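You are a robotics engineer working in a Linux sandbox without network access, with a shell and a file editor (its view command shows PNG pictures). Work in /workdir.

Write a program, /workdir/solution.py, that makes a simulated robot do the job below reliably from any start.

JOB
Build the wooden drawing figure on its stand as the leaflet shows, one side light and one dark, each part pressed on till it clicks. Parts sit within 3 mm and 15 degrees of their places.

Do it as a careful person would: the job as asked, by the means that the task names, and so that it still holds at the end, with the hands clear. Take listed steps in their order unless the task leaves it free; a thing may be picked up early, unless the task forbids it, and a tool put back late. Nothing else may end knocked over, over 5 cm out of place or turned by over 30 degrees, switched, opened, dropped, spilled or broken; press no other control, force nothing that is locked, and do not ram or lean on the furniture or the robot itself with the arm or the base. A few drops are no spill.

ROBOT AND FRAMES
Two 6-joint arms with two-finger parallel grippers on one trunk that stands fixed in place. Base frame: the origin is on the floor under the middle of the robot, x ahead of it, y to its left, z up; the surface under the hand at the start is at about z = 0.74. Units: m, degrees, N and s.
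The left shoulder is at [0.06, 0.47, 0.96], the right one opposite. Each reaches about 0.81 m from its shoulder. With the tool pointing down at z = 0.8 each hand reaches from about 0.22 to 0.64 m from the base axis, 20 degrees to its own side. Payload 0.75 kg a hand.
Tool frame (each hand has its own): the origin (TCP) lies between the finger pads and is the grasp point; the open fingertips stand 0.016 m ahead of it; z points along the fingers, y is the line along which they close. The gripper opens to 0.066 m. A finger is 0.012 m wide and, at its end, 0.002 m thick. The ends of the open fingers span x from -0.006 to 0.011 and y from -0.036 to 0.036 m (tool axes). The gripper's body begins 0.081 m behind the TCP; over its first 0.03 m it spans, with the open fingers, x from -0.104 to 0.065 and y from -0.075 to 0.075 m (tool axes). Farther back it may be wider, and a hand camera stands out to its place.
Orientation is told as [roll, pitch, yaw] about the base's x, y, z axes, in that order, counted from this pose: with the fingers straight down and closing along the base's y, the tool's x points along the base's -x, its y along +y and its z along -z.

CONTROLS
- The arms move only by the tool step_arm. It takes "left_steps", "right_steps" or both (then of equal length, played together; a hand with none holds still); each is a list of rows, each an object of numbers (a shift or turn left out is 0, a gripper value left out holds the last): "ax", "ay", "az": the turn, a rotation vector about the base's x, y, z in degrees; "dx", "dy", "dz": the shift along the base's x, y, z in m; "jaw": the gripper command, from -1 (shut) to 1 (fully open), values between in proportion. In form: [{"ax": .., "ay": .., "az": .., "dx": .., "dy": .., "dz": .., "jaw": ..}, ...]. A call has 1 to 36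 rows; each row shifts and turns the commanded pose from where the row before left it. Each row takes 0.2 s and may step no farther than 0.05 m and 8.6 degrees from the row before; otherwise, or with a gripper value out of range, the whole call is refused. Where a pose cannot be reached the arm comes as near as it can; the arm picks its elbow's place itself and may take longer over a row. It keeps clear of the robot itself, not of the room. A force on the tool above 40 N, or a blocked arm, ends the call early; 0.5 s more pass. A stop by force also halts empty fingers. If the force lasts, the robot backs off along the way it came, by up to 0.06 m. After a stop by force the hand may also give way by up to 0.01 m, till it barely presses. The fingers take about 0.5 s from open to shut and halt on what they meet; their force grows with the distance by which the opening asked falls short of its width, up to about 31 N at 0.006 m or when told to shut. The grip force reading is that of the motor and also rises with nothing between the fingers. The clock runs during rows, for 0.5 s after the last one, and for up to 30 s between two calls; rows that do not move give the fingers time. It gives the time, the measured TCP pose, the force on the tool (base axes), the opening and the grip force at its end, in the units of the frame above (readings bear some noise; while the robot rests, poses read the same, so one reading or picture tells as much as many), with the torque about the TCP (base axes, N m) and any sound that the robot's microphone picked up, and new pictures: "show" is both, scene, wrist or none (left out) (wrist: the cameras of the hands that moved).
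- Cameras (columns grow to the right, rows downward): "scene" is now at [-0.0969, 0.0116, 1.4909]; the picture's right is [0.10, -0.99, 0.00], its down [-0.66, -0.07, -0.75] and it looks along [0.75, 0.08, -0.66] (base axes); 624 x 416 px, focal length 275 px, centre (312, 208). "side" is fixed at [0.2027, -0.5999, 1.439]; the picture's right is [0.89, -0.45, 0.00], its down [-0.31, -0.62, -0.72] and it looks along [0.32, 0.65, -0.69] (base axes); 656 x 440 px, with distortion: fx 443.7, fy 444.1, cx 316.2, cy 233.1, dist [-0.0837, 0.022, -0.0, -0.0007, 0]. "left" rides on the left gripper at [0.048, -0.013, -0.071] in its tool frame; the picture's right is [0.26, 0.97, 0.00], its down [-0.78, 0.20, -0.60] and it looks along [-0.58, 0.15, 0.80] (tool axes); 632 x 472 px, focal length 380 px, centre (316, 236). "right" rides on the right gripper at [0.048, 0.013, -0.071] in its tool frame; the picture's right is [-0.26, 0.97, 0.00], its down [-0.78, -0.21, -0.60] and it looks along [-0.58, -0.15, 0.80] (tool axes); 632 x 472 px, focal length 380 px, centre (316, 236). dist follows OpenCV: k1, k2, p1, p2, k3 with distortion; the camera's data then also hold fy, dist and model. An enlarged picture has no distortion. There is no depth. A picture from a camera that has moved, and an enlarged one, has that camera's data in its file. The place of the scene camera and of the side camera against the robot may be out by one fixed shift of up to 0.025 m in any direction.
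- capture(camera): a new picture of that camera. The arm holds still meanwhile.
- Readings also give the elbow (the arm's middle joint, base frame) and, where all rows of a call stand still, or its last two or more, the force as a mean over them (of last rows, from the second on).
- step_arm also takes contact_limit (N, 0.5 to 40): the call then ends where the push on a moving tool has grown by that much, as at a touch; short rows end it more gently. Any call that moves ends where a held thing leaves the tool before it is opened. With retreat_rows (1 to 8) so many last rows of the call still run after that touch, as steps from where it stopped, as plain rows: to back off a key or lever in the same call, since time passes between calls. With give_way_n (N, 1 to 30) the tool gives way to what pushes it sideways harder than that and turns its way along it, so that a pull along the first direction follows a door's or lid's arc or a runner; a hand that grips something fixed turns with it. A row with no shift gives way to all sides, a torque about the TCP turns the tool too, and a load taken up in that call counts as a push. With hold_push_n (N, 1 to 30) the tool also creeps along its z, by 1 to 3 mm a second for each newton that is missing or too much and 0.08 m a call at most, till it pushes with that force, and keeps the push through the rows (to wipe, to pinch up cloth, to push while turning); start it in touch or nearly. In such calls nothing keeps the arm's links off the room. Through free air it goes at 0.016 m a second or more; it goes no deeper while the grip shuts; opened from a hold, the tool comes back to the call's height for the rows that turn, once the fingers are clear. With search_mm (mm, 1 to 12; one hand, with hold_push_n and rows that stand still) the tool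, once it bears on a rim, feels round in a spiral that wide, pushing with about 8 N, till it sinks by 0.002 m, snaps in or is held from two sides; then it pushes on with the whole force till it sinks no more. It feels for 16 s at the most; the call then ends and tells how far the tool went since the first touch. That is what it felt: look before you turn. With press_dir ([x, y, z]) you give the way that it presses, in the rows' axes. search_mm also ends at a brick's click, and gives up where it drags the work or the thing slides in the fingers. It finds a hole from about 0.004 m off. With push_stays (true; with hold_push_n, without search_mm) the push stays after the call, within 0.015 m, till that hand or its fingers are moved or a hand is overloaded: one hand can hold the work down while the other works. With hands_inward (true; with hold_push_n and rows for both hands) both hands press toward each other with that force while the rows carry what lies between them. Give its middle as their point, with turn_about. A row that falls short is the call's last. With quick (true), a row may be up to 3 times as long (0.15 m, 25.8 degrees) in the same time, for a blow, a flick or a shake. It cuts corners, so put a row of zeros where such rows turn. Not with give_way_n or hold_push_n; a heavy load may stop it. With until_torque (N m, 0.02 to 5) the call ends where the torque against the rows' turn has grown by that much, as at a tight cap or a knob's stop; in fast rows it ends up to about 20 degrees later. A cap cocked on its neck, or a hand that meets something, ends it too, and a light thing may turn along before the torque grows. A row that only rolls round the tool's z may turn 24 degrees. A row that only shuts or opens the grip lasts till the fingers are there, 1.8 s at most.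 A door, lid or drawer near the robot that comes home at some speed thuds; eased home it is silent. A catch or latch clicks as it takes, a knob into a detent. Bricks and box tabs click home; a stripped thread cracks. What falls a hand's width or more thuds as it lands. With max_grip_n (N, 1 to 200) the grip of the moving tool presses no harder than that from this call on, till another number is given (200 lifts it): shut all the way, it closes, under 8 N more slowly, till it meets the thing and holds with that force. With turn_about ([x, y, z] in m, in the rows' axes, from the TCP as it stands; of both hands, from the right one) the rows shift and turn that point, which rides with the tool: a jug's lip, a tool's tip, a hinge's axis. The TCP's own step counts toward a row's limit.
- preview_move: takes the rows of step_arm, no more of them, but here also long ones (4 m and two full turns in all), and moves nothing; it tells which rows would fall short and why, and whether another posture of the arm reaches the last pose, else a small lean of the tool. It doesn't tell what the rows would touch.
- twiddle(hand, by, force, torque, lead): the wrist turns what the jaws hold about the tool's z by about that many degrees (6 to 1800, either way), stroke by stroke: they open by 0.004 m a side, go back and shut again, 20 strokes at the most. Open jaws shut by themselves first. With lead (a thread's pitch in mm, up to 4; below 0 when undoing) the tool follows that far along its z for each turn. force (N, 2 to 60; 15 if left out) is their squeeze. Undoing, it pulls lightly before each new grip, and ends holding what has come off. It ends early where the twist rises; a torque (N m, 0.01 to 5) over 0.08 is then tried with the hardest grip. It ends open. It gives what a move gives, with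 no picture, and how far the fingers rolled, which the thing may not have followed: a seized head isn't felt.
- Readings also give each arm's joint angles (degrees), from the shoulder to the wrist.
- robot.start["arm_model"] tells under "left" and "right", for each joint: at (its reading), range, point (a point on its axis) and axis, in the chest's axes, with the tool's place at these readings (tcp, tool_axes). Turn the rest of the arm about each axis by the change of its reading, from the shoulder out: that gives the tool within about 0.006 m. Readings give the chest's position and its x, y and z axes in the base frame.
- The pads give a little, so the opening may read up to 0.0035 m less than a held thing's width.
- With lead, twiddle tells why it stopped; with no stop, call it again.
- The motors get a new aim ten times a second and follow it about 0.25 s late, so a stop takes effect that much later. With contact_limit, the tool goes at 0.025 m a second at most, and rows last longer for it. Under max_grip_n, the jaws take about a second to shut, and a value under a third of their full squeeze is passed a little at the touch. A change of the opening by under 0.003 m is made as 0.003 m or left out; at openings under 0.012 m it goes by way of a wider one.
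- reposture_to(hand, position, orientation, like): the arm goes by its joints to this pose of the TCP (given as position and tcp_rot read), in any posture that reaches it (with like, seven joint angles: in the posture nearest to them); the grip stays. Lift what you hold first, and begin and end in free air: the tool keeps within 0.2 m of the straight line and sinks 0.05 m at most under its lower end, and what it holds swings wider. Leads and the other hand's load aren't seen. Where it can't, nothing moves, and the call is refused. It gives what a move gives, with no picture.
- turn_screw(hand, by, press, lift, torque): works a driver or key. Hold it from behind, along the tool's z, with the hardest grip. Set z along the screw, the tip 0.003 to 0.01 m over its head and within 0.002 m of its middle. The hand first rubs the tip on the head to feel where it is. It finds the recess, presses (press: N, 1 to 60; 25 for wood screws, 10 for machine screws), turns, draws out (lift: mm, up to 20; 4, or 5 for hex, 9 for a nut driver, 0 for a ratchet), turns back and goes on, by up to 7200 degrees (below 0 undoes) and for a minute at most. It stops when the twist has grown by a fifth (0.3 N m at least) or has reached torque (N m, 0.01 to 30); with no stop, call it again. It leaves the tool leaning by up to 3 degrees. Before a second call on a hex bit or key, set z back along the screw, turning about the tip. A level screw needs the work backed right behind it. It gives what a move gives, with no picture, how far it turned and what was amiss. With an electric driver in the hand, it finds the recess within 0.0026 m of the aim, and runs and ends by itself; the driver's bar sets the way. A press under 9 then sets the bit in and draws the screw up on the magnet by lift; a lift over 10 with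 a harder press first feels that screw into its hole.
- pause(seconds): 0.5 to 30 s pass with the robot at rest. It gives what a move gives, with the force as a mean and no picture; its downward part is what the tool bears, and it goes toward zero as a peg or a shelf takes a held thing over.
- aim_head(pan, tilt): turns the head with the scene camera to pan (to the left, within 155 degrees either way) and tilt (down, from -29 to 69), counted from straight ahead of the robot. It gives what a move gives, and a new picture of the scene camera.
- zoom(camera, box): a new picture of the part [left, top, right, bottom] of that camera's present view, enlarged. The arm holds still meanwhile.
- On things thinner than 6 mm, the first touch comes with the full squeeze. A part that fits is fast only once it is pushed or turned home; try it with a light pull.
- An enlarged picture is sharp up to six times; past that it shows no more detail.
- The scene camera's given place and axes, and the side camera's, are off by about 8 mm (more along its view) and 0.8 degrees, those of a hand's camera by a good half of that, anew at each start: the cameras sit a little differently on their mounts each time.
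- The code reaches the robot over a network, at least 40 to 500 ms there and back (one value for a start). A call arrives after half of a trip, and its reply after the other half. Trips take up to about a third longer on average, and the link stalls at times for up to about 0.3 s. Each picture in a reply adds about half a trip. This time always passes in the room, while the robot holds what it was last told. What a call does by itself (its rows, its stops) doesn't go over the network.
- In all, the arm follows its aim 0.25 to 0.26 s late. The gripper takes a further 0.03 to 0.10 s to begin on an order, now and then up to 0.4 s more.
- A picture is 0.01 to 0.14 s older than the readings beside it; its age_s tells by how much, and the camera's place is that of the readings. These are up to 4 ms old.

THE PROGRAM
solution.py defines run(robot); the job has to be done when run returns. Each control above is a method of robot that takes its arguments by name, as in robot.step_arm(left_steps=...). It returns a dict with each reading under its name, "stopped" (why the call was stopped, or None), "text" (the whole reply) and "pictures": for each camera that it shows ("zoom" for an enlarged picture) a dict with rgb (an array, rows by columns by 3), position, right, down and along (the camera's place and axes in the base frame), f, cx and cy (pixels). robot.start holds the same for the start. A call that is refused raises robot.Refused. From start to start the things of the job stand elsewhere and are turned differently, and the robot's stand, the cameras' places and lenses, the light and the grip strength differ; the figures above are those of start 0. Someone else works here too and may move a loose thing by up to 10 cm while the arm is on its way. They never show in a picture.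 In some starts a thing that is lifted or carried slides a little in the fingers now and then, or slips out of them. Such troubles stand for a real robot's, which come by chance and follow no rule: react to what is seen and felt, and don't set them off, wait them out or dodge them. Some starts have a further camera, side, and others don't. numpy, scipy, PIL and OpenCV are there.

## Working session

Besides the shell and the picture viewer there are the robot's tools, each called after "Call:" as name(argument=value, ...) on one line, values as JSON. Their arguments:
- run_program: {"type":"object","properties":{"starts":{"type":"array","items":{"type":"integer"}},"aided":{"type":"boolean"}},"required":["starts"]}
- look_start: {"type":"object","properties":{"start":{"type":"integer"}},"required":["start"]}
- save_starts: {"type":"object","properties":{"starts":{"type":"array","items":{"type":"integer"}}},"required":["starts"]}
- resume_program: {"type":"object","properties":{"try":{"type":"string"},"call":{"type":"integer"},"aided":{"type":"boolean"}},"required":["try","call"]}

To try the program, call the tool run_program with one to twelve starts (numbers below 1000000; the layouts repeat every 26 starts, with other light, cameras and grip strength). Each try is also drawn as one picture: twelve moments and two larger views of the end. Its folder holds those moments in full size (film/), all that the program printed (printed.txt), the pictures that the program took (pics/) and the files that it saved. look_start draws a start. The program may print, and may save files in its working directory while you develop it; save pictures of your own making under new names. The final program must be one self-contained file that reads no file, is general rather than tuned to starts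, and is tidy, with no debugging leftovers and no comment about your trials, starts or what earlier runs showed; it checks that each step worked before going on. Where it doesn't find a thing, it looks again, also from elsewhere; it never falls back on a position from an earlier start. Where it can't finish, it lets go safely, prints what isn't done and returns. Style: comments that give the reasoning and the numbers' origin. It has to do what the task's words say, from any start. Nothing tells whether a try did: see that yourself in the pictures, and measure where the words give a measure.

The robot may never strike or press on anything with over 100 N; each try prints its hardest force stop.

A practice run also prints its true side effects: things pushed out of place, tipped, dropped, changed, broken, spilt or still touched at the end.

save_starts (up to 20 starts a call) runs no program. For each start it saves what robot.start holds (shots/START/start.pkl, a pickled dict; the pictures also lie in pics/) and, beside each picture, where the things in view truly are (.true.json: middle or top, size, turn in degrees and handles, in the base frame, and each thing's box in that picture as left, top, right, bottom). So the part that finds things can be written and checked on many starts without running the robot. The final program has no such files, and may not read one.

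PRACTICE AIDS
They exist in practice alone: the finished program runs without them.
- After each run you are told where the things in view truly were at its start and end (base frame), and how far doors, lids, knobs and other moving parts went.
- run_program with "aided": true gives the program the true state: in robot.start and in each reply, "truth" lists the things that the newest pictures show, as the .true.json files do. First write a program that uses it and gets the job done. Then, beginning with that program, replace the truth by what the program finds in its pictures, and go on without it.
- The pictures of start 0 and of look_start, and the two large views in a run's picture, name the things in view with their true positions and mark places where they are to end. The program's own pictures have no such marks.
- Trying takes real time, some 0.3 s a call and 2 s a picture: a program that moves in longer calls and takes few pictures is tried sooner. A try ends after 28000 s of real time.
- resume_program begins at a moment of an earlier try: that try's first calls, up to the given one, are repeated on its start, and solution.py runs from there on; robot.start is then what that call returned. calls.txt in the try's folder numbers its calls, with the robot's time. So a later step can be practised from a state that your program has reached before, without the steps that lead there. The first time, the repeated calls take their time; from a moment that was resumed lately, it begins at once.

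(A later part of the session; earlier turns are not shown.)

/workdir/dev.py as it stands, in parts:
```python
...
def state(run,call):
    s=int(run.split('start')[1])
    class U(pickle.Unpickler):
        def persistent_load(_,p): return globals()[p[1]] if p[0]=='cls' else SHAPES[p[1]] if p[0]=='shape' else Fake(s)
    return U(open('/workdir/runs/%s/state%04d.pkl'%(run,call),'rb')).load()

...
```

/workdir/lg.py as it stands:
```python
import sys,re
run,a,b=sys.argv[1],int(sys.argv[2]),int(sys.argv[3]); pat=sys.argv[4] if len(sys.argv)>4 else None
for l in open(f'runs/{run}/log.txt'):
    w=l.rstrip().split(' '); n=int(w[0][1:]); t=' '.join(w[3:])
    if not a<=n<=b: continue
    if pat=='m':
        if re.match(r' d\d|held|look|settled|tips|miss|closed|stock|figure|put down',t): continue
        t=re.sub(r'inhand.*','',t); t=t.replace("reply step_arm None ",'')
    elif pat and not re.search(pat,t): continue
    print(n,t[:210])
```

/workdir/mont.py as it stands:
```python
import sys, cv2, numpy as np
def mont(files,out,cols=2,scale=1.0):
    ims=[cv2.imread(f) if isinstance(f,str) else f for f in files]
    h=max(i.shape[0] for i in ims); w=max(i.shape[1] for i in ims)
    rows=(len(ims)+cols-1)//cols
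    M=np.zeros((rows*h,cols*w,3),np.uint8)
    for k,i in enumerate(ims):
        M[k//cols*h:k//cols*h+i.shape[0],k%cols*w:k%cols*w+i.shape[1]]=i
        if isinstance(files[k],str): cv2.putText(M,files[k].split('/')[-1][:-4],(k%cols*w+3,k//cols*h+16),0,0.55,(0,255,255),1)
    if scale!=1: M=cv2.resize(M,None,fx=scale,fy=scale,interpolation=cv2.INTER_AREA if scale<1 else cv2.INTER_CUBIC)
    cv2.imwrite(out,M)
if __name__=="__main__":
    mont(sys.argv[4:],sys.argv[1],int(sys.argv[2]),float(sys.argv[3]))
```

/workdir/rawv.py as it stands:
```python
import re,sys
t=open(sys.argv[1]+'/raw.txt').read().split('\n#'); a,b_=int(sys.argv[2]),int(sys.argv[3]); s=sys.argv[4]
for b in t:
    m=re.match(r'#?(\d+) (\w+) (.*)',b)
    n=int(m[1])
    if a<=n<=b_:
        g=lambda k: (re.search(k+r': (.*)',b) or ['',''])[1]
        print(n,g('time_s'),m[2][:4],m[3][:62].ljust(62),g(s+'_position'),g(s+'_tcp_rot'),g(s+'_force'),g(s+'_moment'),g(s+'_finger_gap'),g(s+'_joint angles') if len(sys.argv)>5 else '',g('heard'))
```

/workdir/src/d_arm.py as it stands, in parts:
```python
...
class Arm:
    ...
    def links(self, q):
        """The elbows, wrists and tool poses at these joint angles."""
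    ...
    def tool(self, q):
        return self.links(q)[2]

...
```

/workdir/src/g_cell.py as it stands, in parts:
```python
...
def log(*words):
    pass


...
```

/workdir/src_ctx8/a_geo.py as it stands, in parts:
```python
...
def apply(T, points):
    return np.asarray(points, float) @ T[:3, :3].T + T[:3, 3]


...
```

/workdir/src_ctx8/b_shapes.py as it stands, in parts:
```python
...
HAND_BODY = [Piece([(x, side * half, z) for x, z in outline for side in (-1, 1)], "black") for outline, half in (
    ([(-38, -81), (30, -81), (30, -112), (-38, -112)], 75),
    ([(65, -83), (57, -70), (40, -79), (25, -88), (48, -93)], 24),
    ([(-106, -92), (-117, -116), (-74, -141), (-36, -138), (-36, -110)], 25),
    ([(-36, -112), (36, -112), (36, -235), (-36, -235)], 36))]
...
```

View /workdir/runs/034_start28/film.png

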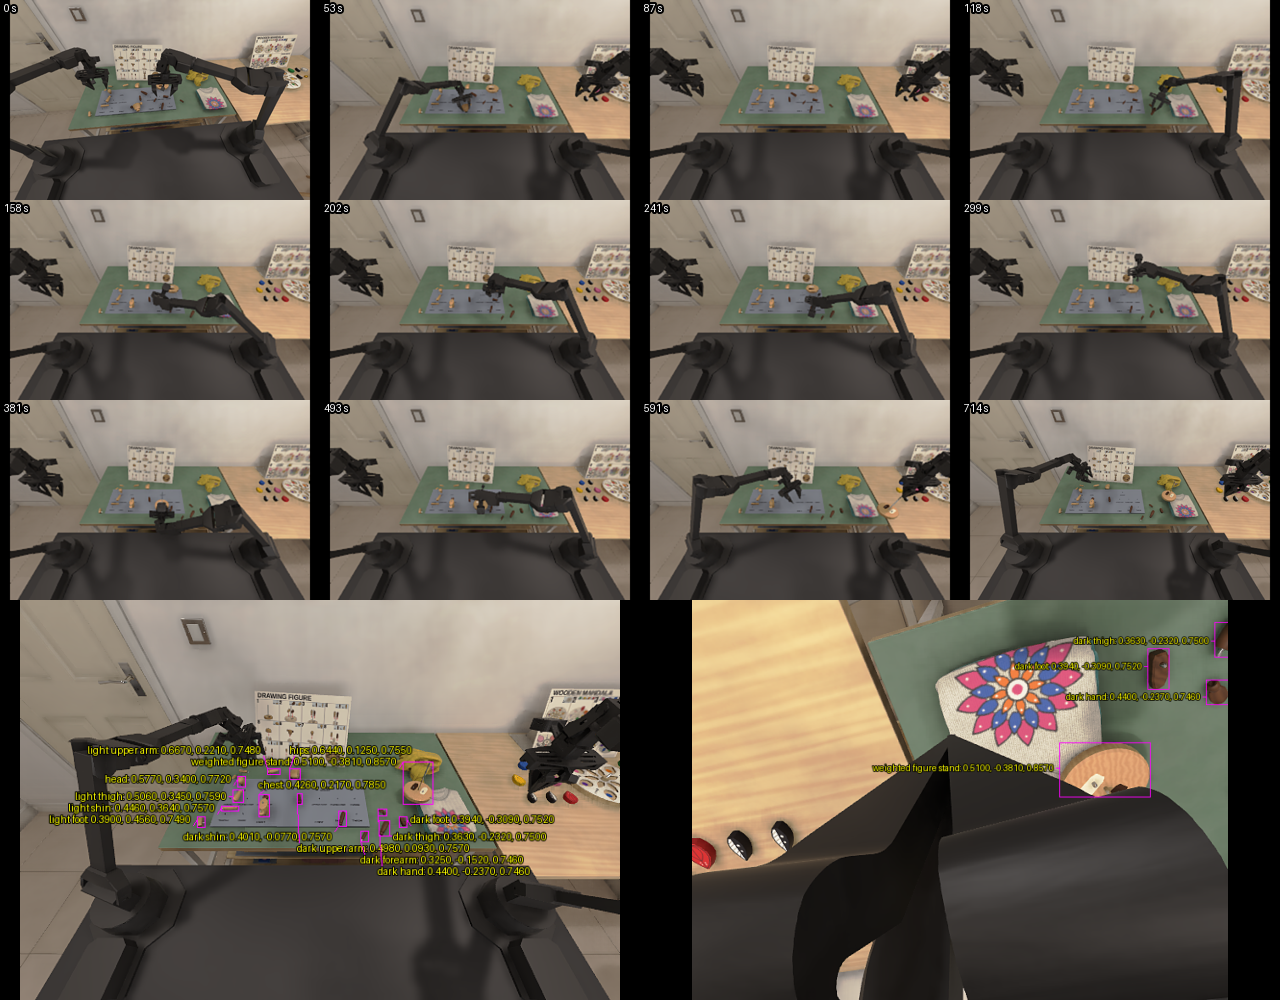

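```bash
cd /workdir && sed -i "s/^    if not a<=n<=b: continue/    if not a<=n<=b or re.match(r\"reply \\\\w+ None \\\\['stops so far[^']*'\\\\]$\",t): continue/" lg.py && python3 lg.py 034_start28 0 96 | cut -c1-230 | grep "STEP\|stock\|closed\|put\|miss"; R=runs/034_start28; python3 mont.py v/a.png 4 0.5 $R/d038.jpg $R/d040.jpg $R/d041.jpg $R/d044.jpg $R/d045.jpg $R/d048.jpg $R/d050.jpg $R/d072.jpg
```

```text
9 stock doubtful [] head:1.78 light shin:1.74 dark hand:1.74 chest:1.74 dark upper arm:1.73 hips:1.73 dark shin:1.73 dark thigh:1.70 light thigh:1.70 light upper arm:1.67 light foot:1.64 dark forearm:1.63 light f
9 STEP chest left 7.33 False False [0.0 0.0] True [0.0 -8.3 -5.6] [0.0 5.6 -8.3]
17 miss [-0.8 0.4 0.7] [0.0 0.3 -0.4] tips 1.32 lean [7.9 2.2 -0.0]
18 closed 5 43.70 46.85
19 closed 12 43.70 46.85
26 put down 1 [-1.0 0.6 -0.9] [-6.9 2.1 4.4]
30 STEP dark thigh right 5.71 False False [0.0 0.0] False [-5.1 2.9 -8.1] [7.0 -4.0 -5.9]
41 miss [0.4 1.4 1.6] [-0.1 -0.4 -0.1] tips 2.12 lean [-0.0 0.0 0.0]
42 closed 5 21.10 20.38
43 closed 200 20.40 20.38
50 put down 1 [-0.6 -3.3 5.2] [-11.7 -7.9 18.5]
54 STEP dark forearm right 3.12 False False [0.0 0.0] False [-6.0 3.5 -7.2] [6.2 -3.6 -6.9]
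65 miss [1.3 -0.3 2.6] [-0.3 -0.4 0.3] tips 3.13 lean [-0.0 -0.0 0.0]
66 closed 5 12.00 10.67
67 closed 200 11.00 10.67
75 put down 0.70 [-2.7 0.7 1.0] [-9.2 -4.6 9.7]
79 STEP dark foot right 23.10 False False [0.0 0.0] False [-2.6 0.0 -9.7] [-9.7 0.0 2.6]
82 stock doubtful ['dark upper arm', 'dark foot'] dark foot:1.46 MISSING []
82 STEP dark foot right 22.77 False False [0.0 0.0] False [0.0 0.0 -10.0] [-0.0 -10.0 -0.0]
85 stock doubtful ['dark foot'] dark foot:1.19 MISSING []
85 STEP dark foot right 23.27 False False [0.0 0.0] False [-2.2 1.3 -9.7] [8.4 -4.8 -2.6]
95 miss [1.6 2.1 4.1] [-0.2 0.6 0.1] tips 4.70 lean [-9.8 3.7 0.0]
```

View /workdir/v/a.png

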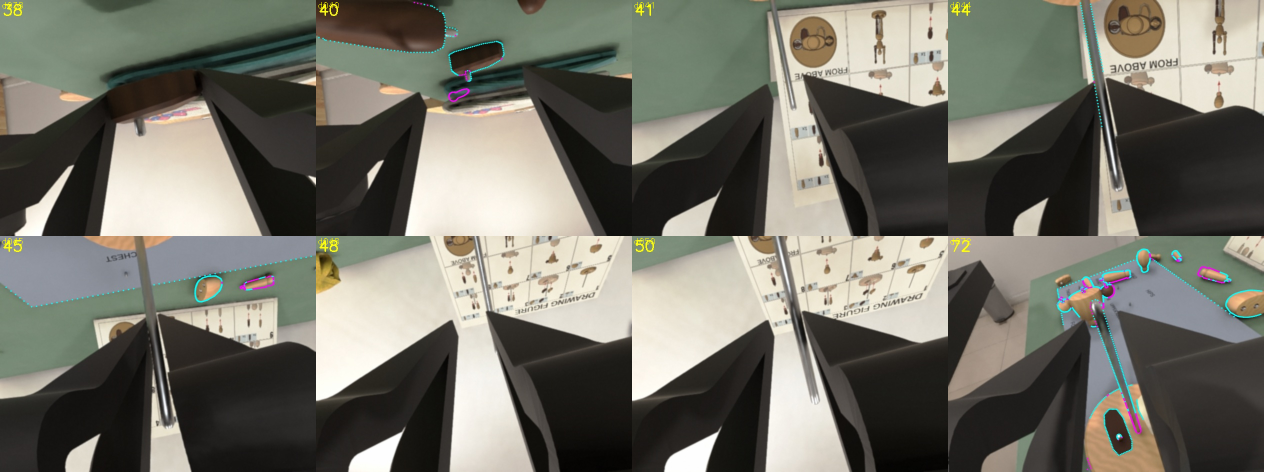

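```bash
cd /workdir && python3 rawv.py runs/034_start28 143 156 right j | cut -c1-220; grep calibrated runs/034*/log.txt; R=runs/034_start28; python3 mont.py v/a.png 4 0.5 $R/d074.jpg $R/d078.jpg $R/d081.jpg $R/d077.jpg $R/d030.jpg $R/d032.jpg $R/d036.jpg $R/d082.jpg
```

```text
143 307.9 step {'right_steps': ('3 rows', [0, 0, 0], None), 'max_grip_n': 5}  [0.6391, -0.0997, 0.8745] [-2.8, -37.3, 12.4] [-2.6, -2.1, 2.8] [-0.07, 0.16, -0.09] 0.0048 [37.6, 56.2, 0.0, 42.1, -23.0, 50.5, 35.9] 
144 309.1 step {'right_steps': ('2 rows', [0, 0, 0], None), 'max_grip_n': 200 [0.6392, -0.0997, 0.8745] [-2.8, -37.3, 12.4] [-2.8, -1.6, 2.5] [-0.07, 0.27, 0.01] 0.0048 [37.6, 56.2, 0.0, 42.1, -23.0, 50.5, 35.9] 
145 311.8 step {'right_steps': ('8 rows', [0.0023, 0.0013, 0.0932], None)}    [0.6401, -0.0999, 0.908] [-3.3, -36.3, 12.6] [19.8, 16.7, -15.1] [0.03, -0.23, -0.04] 0.0046 [37.6, 56.7, 0.0, 34.4, -20.8, 58.2, 32.2] 
146  capt {'camera': 'right'}                                                  
147 313.5 step {'right_steps': ('22 rows', [-0.2139, 0.101, -0.0308], None)}  [0.6326, -0.0984, 0.8997] [-4.5, -34.8, 13.8] [-19.8, -15.6, -5.1] [-0.22, 0.02, 0.03] 0.0048 [38.1, 56.6, 0.0, 35.6, -20.9, 58.8, 31.9] 
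148 314.5 step {'left_steps': ('1 rows', [0, 0, 0], None)}                    [0.634, -0.1002, 0.8989] [-4.5, -34.7, 13.6] [-21.0, -15.2, -6.0] [-0.27, 0.03, 0.04] 0.0048 [37.9, 56.7, 0.0, 35.6, -20.9, 58.8, 31.9] 
149 315.6 step {'right_steps': ('1 rows', [0, 0, 0], None)}                   [0.6342, -0.1002, 0.899] [-4.5, -34.8, 13.6] [-19.7, -14.7, -5.3] [-0.27, 0.04, 0.0] 0.0048 [37.9, 56.8, 0.0, 35.5, -20.9, 58.8, 31.9] 
150 316.6 repo {'hand': 'right', 'position': [0.6400966704913088, -0.09606347 [0.6351, -0.0998, 0.8998] [-4.4, -35.2, 13.5] [15.8, 12.8, -4.6] [-0.13, 0.18, 0.02] 0.0048 [37.9, 56.6, 0.0, 35.7, -21.1, 58.4, 32.2] 
151 318.0 step {'right_steps': ('7 rows', [-0.2029, 0.1044, 0.021], None)}    [0.604, -0.0819, 0.8799] [-4.9, -33.0, 12.9] [-18.3, -14.8, -3.8] [0.05, -0.07, -0.09] 0.0048 [41.2, 55.0, 0.0, 42.0, -23.1, 57.6, 37.8] 
152 319.0 step {'left_steps': ('1 rows', [0, 0, 0], None)}                    [0.6116, -0.0924, 0.8774] [-5.2, -32.9, 12.2] [-16.7, -13.1, -2.3] [0.1, 0.11, 0.0] 0.0048 [40.1, 55.3, 0.0, 41.9, -23.3, 57.6, 37.6] 
153 320.0 step {'right_steps': ('1 rows', [0, 0, 0], None)}                   [0.6117, -0.0924, 0.8774] [-5.3, -33.0, 12.2] [-6.1, -5.5, -2.4] [0.0, 0.22, -0.02] 0.0048 [40.1, 55.3, 0.0, 41.9, -23.4, 57.6, 37.6] 
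154 321.0 repo {'hand': 'right', 'position': [0.6185646672762802, -0.08721478 [0.6121, -0.0925, 0.8777] [-5.3, -33.0, 12.2] [-6.8, -5.4, -9.3] [0.04, -0.14, 0.11] 0.0048 [40.1, 55.3, 0.0, 41.8, -23.5, 57.6, 37.7] 
155 323.3 step {'right_steps': ('7 rows', [-0.1813, 0.0955, 0.0445], None)}   [0.4324, 0.0081, 0.9241] [-2.6, -38.6, 12.6] [10.1, 19.7, -6.2] [-0.19, 0.16, -0.07] 0.0048 [61.5, 38.4, 0.0, 66.6, -37.2, 55.5, 66.0] 
156  capt {'camera': 'right'}                                                  
runs/034_start0/log.txt:c0 0s 1p calibrated left 0.66 [-2.8 0.9 7.3]
runs/034_start0/log.txt:c1 2s 1p calibrated right 0.63 [3.2 -0.6 5.9]
runs/034_start28/log.txt:c0 0s 1p calibrated left 0.65 [-4.4 0.7 9.3]
runs/034_start28/log.txt:c1 2s 1p calibrated right 0.64 [-2.6 0.2 2.9]
runs/034_start35/log.txt:c0 0s 1p calibrated left 0.65 [1.5 2.4 -4.5]
runs/034_start35/log.txt:c1 3s 1p calibrated right 0.65 [-1.3 -2.1 -4.0]
runs/034_start37/log.txt:c0 0s 1p calibrated left 0.66 [0.8 0.1 -8.5]
runs/034_start37/log.txt:c1 2s 1p calibrated right 0.66 [-3.4 3.0 3.9]
```

View /workdir/v/a.png

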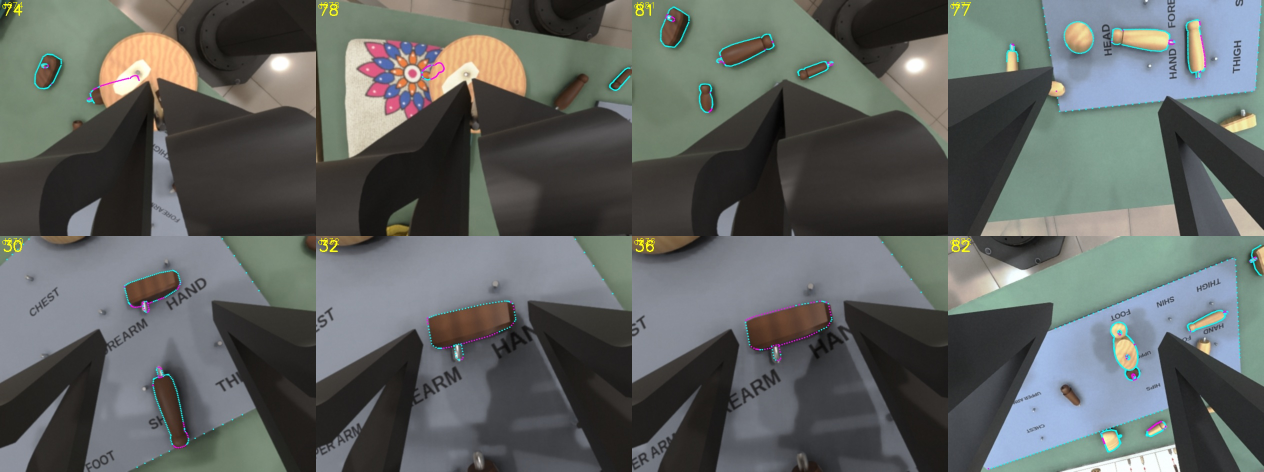

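```bash
cd /workdir && python3 - <<'EOF'
import glob,re,collections
for f in sorted(glob.glob('runs/03[24]*/log.txt')):
    out=collections.defaultdict(list)
    for l in open(f):
        t=l.split(' ',3)[3]
        m=re.match(r'STEP (.*?) (left|right)',t)
        if m: name,arm=m.groups()
        m=re.match(r'miss \[(\S+) (\S+) (\S+)\] .* tips (\S+)',t)
        if m and float(m[4])-float(m[3])<1.0: out[arm].append('%s %s'%(''.join(w[:2] for w in name.split()),m[4][:3]))
    print(f[5:16],[l.split(' ',4)[4].strip() for l in open(f) if 'calibrated' in l]); [print('   ',a,' | '.join(v)) for a,v in out.items()]
EOF
export OMP_NUM_THREADS=1; python3 - <<'EOF'
from dev import *
c=state('034_start0',139); arm=c.arms[1]
q=np.radians([72.0,21.2,134.6,-127.9,43.9,106.7]); T=arm.tool(q); print(T, arm.shoulder, arm.links(q)[:2])
for p in HAND_BODY: print((apply(T,p.points)*1000).round(0).astype(int).tolist())
EOF
ls *.py | tr '\n' ' '
```

```text
032_start28 ['left 0.65 [-4.4 0.7 9.3]', 'right 0.64 [-2.6 0.2 2.9]']
    right dath 1.9 | dafo 2.4 | dafo 3.3 | dafo 4.8 | dafo 1.7
    left lifo 2.2 | lifo 2.4 | lifo 2.3 | lifo 1.3 | lifo 0.6 | lifo 0.9 | lifo 0.7 | lifo 2.7 | lifo 1.3 | lifo 2.3 | lifo 2.6 | lifo 2.7 | lifo 2.4 | lifo 2.6 | lifo 1.4 | lifo 2.5 | lifo 2.8 | lifo 2.4 | lifo 2.8 | lifo 1.6
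032_start30 ['left 0.66 [2.2 -1.0 0.7]', 'right 0.61 [-5.8 -0.0 0.6]']
    left lifo 1.3 | dafo 3.5 | dafo 2.7 | lish 0.1 | lith 1.0 | liupar 0.6 | lifo -0. | liha -0. | liha 1.1 | daha 1.3 | daha 1.2
    right liupar -0. | dash 1.8 | dath 1.1 | daupar 1.8 | dafo 3.3
032_start35 ['left 0.65 [1.5 2.4 -4.5]', 'right 0.65 [-1.3 -2.1 -4.0]']
    left lifo 1.3 | lifo 1.5 | lish -0. | lith 1.3 | lith 0.5
    right dafo 1.4 | liupar -0. | dash 0.3 | dath 0.7
032_start37 ['left 0.66 [0.8 0.1 -8.5]', 'right 0.66 [-3.4 3.0 3.9]']
    right ch 1.3
    left hi -0. | hi -0. | dafo 2.5
034_start0/ ['left 0.66 [-2.8 0.9 7.3]', 'right 0.63 [3.2 -0.6 5.9]']
    left hi 1.1 | lifo 0.9
    right dafo 4.8
034_start28 ['left 0.65 [-4.4 0.7 9.3]', 'right 0.64 [-2.6 0.2 2.9]']
    left ch 1.3
    right dath 2.1 | dafo 3.1 | dafo 4.7 | dafo 5.2 | dafo 4.0
034_start35 ['left 0.65 [1.5 2.4 -4.5]', 'right 0.65 [-1.3 -2.1 -4.0]']
    left lifo 2.1 | lifo 2.2 | lish 0.2 | lith 0.9 | hi 0.8 | liupar 1.2
    right dafo 1.8 | liupar -0. | dash 0.5 | dath 0.8 | ch 0.7 | daupar 0.8
034_start37 ['left 0.66 [0.8 0.1 -8.5]', 'right 0.66 [-3.4 3.0 3.9]']
    left hi 0.7 | dafo 2.1
[[ 0.18 -0.66  0.73  0.29]
 [-0.82  0.31  0.48 -0.1 ]
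 [-0.54 -0.69 -0.48  0.85]
 [ 0.    0.    0.    1.  ]] [ 0.06 -0.47  0.96] (array([ 0.11, -0.31,  1.22]), array([ 0.15, -0.2 ,  0.94]))
[[278, -132, 959], [179, -85, 856], [290, -188, 922], [192, -141, 819], [268, -203, 937], [169, -156, 834], [255, -147, 974], [157, -100, 871]]
[[262, -202, 869], [230, -187, 836], [270, -189, 867], [238, -174, 834], [260, -179, 881], [229, -164, 848], [251, -171, 893], [219, -156, 860], [251, -192, 883], [220, -177, 850]]
[[225, -66, 967], [192, -50, 933], [205, -69, 985], [172, -53, 950], [195, -116, 973], [162, -100, 939], [204, -146, 951], [171, -130, 917], [224, -132, 938], [191, -117, 904]]
[[230, -136, 946], [183, -114, 897], [243, -195, 907], [196, -173, 858], [153, -255, 967], [106, -232, 917], [140, -196, 1006], [93, -173, 956]]
a2.py a4.py a5.py a6.py a7.py a8.py a9.py dev.py e1.py e10.py e11.py e2.py e3.py e4.py e5.py e6.py e7.py e8.py e9.py fingerfit.py fingerfit2.py kin.py lg.py lint.py mkstates.py mont.py p1.py p2.py plot.py rawv.py shapeba.py shapefit.py shapes0.py solution.py st.py sub.py t1.py t10.py t11.py t12.py t13.py t2.py t3.py t4.py t5.py t6.py t7.py t8.py t9.py t_survey.py 
```

```bash
cd /workdir; wc -l src/*.py; cat build.sh; cat e10.py; cat src/a_geo.py src/b_shapes.py
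```

```text
    95 src/a_geo.py
   158 src/b_shapes.py
   283 src/c_vision.py
   249 src/d_arm.py
   296 src/e_survey.py
   469 src/f_plan.py
   301 src/g_cell.py
   106 src/h_job.py
   445 src/i_work.py
    56 src/z_debug.py
  2458 total
#!/bin/sh
# build.sh [extra.py]: development build with the debug hooks
cd /workdir; cat src/[a-z]_*.py $1 > solution.py; python3 -c "import ast;ast.parse(open('solution.py').read())"
RESUME = None
STOP = None
_advance, _run = Worker.advance, run
class _Quit(Exception): pass
def _adv(c):
    dump(c)
    if STOP and STOP(c): raise _Quit
    _advance(c)
Worker.advance = _adv
_log = log; _SET = [0]
def log(*w):
    _log(*w)
    if w and isinstance(w[0], str) and w[0] == 'SETBACK':
        _SET[0] += 1; print('  at call', _CALLS[0])
        if _SET[0] > 4: raise _Quit
def run(robot):
    import traceback
    spy = Spy(robot)
    try:
        if RESUME:
            c = restore('/workdir/runs/%s/state%04d.pkl' % RESUME, spy); _CALLS[0] = RESUME[1]
            c.build(); print(c.to_do, c.unlatched())
        else: _run(spy)
    except _Quit: pass
    except Exception: print(traceback.format_exc()[-700:])
    print(_CALLS[0], 'calls', int(time.time() - _T0), 's')
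import collections
import functools
import itertools

import cv2
import numpy as np
from scipy.sparse.csgraph import dijkstra
from scipy.spatial import ConvexHull, KDTree
from scipy.spatial.transform import Rotation

MM = 1e-3
DEG = np.pi / 180
UP = np.array([0.0, 0.0, 1.0])
ORIGIN = np.zeros(3)


# ---------------------------------------------------------------------------
# Poses (4 x 4 matrices)
# ---------------------------------------------------------------------------

def unit(v):
    v = np.asarray(v, float)
    return v / (np.linalg.norm(v, axis=-1, keepdims=True) + 1e-12)


def pose(rot=None, at=(0, 0, 0)):
    out = np.eye(4)
    if rot is not None:
        out[:3, :3] = rot
    out[:3, 3] = at
    return out


def shift(x=0.0, y=0.0, z=0.0):
    return pose(None, (x, y, z))


def turn(vector, about=(0, 0, 0)):
    """The turn by a rotation vector about a point."""
    rot = cv2.Rodrigues(np.array(vector, float))[0]
    return pose(rot, about - rot @ np.asarray(about, float))


def rx(angle):
    return turn((angle, 0, 0))


def ry(angle):
    return turn((0, angle, 0))


def rz(angle):
    return turn((0, 0, angle))


def rotvec(T):
    return Rotation.from_matrix(T[:3, :3]).as_rotvec()


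def inv(T):
    return np.linalg.inv(T)


def apply(T, points):
    return np.asarray(points, float) @ T[:3, :3].T + T[:3, 3]


def frame(z, x, at=(0, 0, 0)):
    """The pose with this z axis whose x axis is nearest to x."""
    z = unit(z)
    x = unit(np.asarray(x, float) - z * (z @ x))
    return pose(np.column_stack([x, np.cross(z, x), z]), at)


def swing(a, b):
    """The rotation vector of the shortest turn from direction a to b."""
    axis = np.cross(unit(a), unit(b))
    return unit(axis) * np.arctan2(np.linalg.norm(axis), unit(a) @ unit(b))


def angle(a, b):
    return np.linalg.norm(swing(a, b))


def gap(A, B):
    """Distance and angle between two poses."""
    return np.linalg.norm(A[:3, 3] - B[:3, 3]), np.linalg.norm(rotvec(inv(A) @ B))


def blend(A, B, share):
    """The pose that share of the straight way from A to B."""
    rot = turn(rotvec(B @ inv(A)) * share)[:3, :3] @ A[:3, :3]
    return pose(rot, A[:3, 3] + share * (B[:3, 3] - A[:3, 3]))


# ---------------------------------------------------------------------------
# Shapes
# ---------------------------------------------------------------------------
# Sizes are in mm, measured from the outlines in close-up pictures. A part's frame has its origin
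# at the mouth of its hole and z up along the figure; x runs from the light side to the dark one,
# and the toes point along -y. Turned pieces are given as (height, radius).

PROFILES = {
    "pin": [(0, 2.0), (6.6, 2.0), (8, 1.0)],
    "shin ball": [(0, 5.8), (2, 6.9), (4.5, 7.1), (6.8, 6.75), (9.5, 5.2)],
    "shin": [(9.7, 5.9), (10.6, 6.2), (29, 8.0), (41.4, 8.9), (51.4, 8.3), (56, 6.4)],
    "thigh ball": [(0, 6.6), (2.3, 8), (5.5, 8.4), (8.1, 7.9), (11.2, 6.1)],
    "thigh": [(10.9, 6.3), (11.9, 7.9), (32.2, 10.1), (46, 11.1), (57, 10.5), (62, 8.2)],
    "upper arm ball": [(0, 6.5), (2.6, 8), (5.5, 8.3), (8, 7.9), (10.7, 6.4)],
    "upper arm": [(11, 6.9), (12, 9.1), (44.5, 7.2), (48, 5.8)],
    "forearm ball": [(0, 5.4), (2, 6.5), (4.2, 6.8), (6.5, 6.4), (8.7, 5.1)],
    "forearm": [(8.8, 5.3), (9.8, 6.5), (33, 5.65), (36, 4.4)],
    "hand ball": [(0, 5.4), (2, 6.5), (4.2, 6.8), (6.5, 6.4), (9.6, 5), (12.8, 3.9)],
    "hand": [(10, 6.5), (16, 9.1), (24, 9.45), (31.9, 7.5), (36, 3.4)],
    "hips": [(0, 29.2), (3.2, 31), (11.9, 31), (24, 27), (32.3, 19.7)],
    "chest ball": [(0, 10), (4, 12.3), (7.8, 13), (12.5, 12.3), (16, 9.7)],
    "chest": [(15, 17.3), (18.2, 21), (41, 26.7), (55, 28.6), (61.6, 26.1), (64, 13)],
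    "shoulder": [(42.5, 3.6), (45, 7.7), (47.2, 9.5), (52.8, 11.2), (58, 10.4), (59.5, 8)],
    "head ball": [(0, 5.8), (2.2, 7.1), (4.9, 7.6), (7.4, 7.3), (10, 5.7)],
    "head": [(8.6, 6.1), (15.2, 10.1), (19, 12.3), (28, 14.55), (35.7, 14), (42.6, 10.3), (46, 4)],
    "stand": [(0, 55), (14.7, 55), (18, 51.7)],
    "rod": [(18, 2.5), (160, 2.5), (162, 1.6)],
}
# Depth over width of the pieces that are oval.
OVAL = {"hand": 0.51, "hips": 0.54, "chest": 0.57}
# Corners (half width, y, height) of a foot and of its print on the stand.
FOOT = [(5.1, 11.8, 0), (7.7, 6.6, 0), (8.4, -17.6, 0), (5.7, -28.4, 0), (0.6, -31.3, 0),
        (5.6, 12, 0.9), (8.4, 6.7, 1), (9.05, -18, 1), (6.2, -29, 1), (0.7, -32, 1),
        (5.6, 12, 14), (8.4, 6.7, 13.9), (9.05, -18, 11.8), (6.2, -29, 9.6), (0.7, -32, 9.1),
        (4.35, 9.7, 16), (6.7, 5.4, 16), (7.1, -17.5, 14.1), (3.75, -29.2, 11.7)]
PRINT = [(6.5, 13, 18.1), (9.5, 6.3, 18.1), (10.3, -18.2, 18.1), (7.3, -30, 18.1), (0.4, -33.5, 18.1)]
LEGS, SHOULDERS, PIN = 19.0, 37.5, 8.0
# The board that the kit lies on: its size, and its parking pins as (across, along) from its middle.
BOARD = (250, 600, 9)
BOARD_PINS = ([(9, s * v) for s in (-1, 1) for v in (110, 185, 255)]
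              + [(-70, s * v) for s in (-1, 1) for v in (185, 255)] + [(86, -135), (86, 221)])
TABLE = 0.74
FLOOR = TABLE + BOARD[2] * MM


class Piece:
    """A convex piece: its corners, its faces' planes, and what it looks like."""

    def __init__(self, corners, stuff):
        self.points, self.stuff = np.asarray(corners, float) * MM, stuff
        planes = ConvexHull(self.points, qhull_options="QJ").equations
        self.planes = planes[np.unique(planes.round(3), axis=0, return_index=True)[1]]

    def outside(self, points):
        """How far points lie outside, at least (below 0: inside)."""
        return (points @ self.planes[:, :3].T + self.planes[:, 3]).max(-1)


def turned(name, stuff, x=0.0, z=0.0):
    height, radius = np.array(PROFILES[name], float).T[..., None]
    around = np.linspace(0, 2 * np.pi, int(np.clip(radius.max() * 4, 12, 56)) // 4 * 4, endpoint=False)
    rings = [x + radius * np.cos(around), radius * OVAL.get(name, 1) * np.sin(around), z + height + 0 * around]
    return Piece(np.stack(rings, -1).reshape(-1, 3), stuff)


def mirrored(corners, stuff, x=0.0):
    return Piece(np.vstack([corners, np.multiply(corners, (-1, 1, 1))]) + (x, 0, 0), stuff)


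def box(xs, ys, zs, stuff="black"):
    return Piece(list(itertools.product(xs, ys, zs)), stuff)


def kind_of(name):
    return name.replace("light ", "").replace("dark ", "")


def height_of(name):
    """Where a part's pin begins (mm)."""
    return 16 if "foot" in name else PROFILES[kind_of(name)][-1][0]


def pieces_of(name):
    kind, wood, top = kind_of(name), "dark" if "dark" in name else "light", height_of(name)
    if kind == "stand":
        return [turned("stand", wood), turned("rod", "metal"),
                mirrored(PRINT, "cream", -LEGS), turned("pin", "metal", -LEGS, top),
                mirrored(PRINT, "dark", LEGS), turned("pin", "metal", LEGS, top)]
    out = [mirrored(FOOT, wood)] if kind == "foot" else [turned(k, wood) for k in (kind, kind + " ball") if k in PROFILES]
    if kind not in ("hand", "head"):
        out.append(turned("pin", "metal", 0, top))
    if kind == "chest":
        for x, stuff in ((-SHOULDERS, "light"), (SHOULDERS, "dark")):
            out += [turned("shoulder", stuff, x), turned("pin", "metal", x, height_of("shoulder"))]
    return out


class Thing:
    """Rigid pieces with a pose."""

    def __init__(self, name, T, pieces=None):
        self.name, self.T = name, T
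        self.pieces = pieces or SHAPES[name]
        self.points = np.vstack([piece.points for piece in self.pieces])
        solid = np.vstack([piece.points for piece in self.pieces if piece.stuff != "metal"])
        self.middle = (solid.min(0) + solid.max(0)) / 2
        self.score, self.seen, self.merit = 0.0, 0, 0.0

    @property
    def centre(self):
        return apply(self.T, self.middle)


def both(*kinds):
    return [shade + kind for kind in kinds for shade in ("light ", "dark ")]


# The leaflet's order.
ORDER = ["stand"] + both("foot", "shin", "thigh") + ["hips", "chest", "head"] + both("upper arm", "forearm", "hand")
SHAPES = {name: pieces_of(name) for name in ORDER}


# What each kind is pressed onto.
BEARERS = {"foot": "stand", "shin": "foot", "thigh": "shin", "hips": "thigh", "chest": "hips", "head": "chest",
           "upper arm": "chest", "forearm": "upper arm", "hand": "forearm"}


def bearers_of(name):
    other = "dark" if "light" in name else "light" if "dark" in name else "neither"
    return [below for below in ORDER if kind_of(below) == BEARERS.get(kind_of(name)) and other not in below]


def seat_of(name):
    """A part's place in the stand's frame."""
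    if name == "stand":
        return np.eye(4)
    kind, below = kind_of(name), bearers_of(name)[0]
    x = (SHOULDERS if "arm" in kind or kind == "hand" else LEGS) * (("dark" in name) - ("light" in name))
    return shift(x * MM, 0, seat_of(below)[2, 3] + height_of("shoulder" if kind == "upper arm" else below) * MM)


# A finger's edges, as (z, half width, distance beyond half the opening). Its middle lies at x = 2.4.
FINGER = [(16, 4.6, 0.1), (16, 5.7, 0.9), (-14, 14.5, 2.7), (-14, 11.6, 14.7), (-60, 30, 7), (-60, 28, 36)]
PADS = 2.4
# The rest of a hand, from its outline (x, z) and half width: rail, camera, bracket opposite the camera, wrist.
HAND_BODY = [Piece([(x, side * half, z) for x, z in outline for side in (-1, 1)], "black") for outline, half in (
    ([(-38, -81), (30, -81), (30, -112), (-38, -112)], 75),
    ([(65, -83), (57, -70), (40, -79), (25, -88), (48, -93)], 24),
    ([(-106, -92), (-117, -116), (-74, -141), (-36, -138), (-36, -110)], 25),
    ([(-36, -112), (36, -112), (36, -235), (-36, -235)], 36))]


@functools.cache
def fingers(opening, edges=6):
    return [Piece([(PADS + s * half, side * (opening / MM / 2 + y), z) for z, half, y in FINGER[:edges] for s in (-1, 1)],
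                  "black") for side in (-1, 1)]
```

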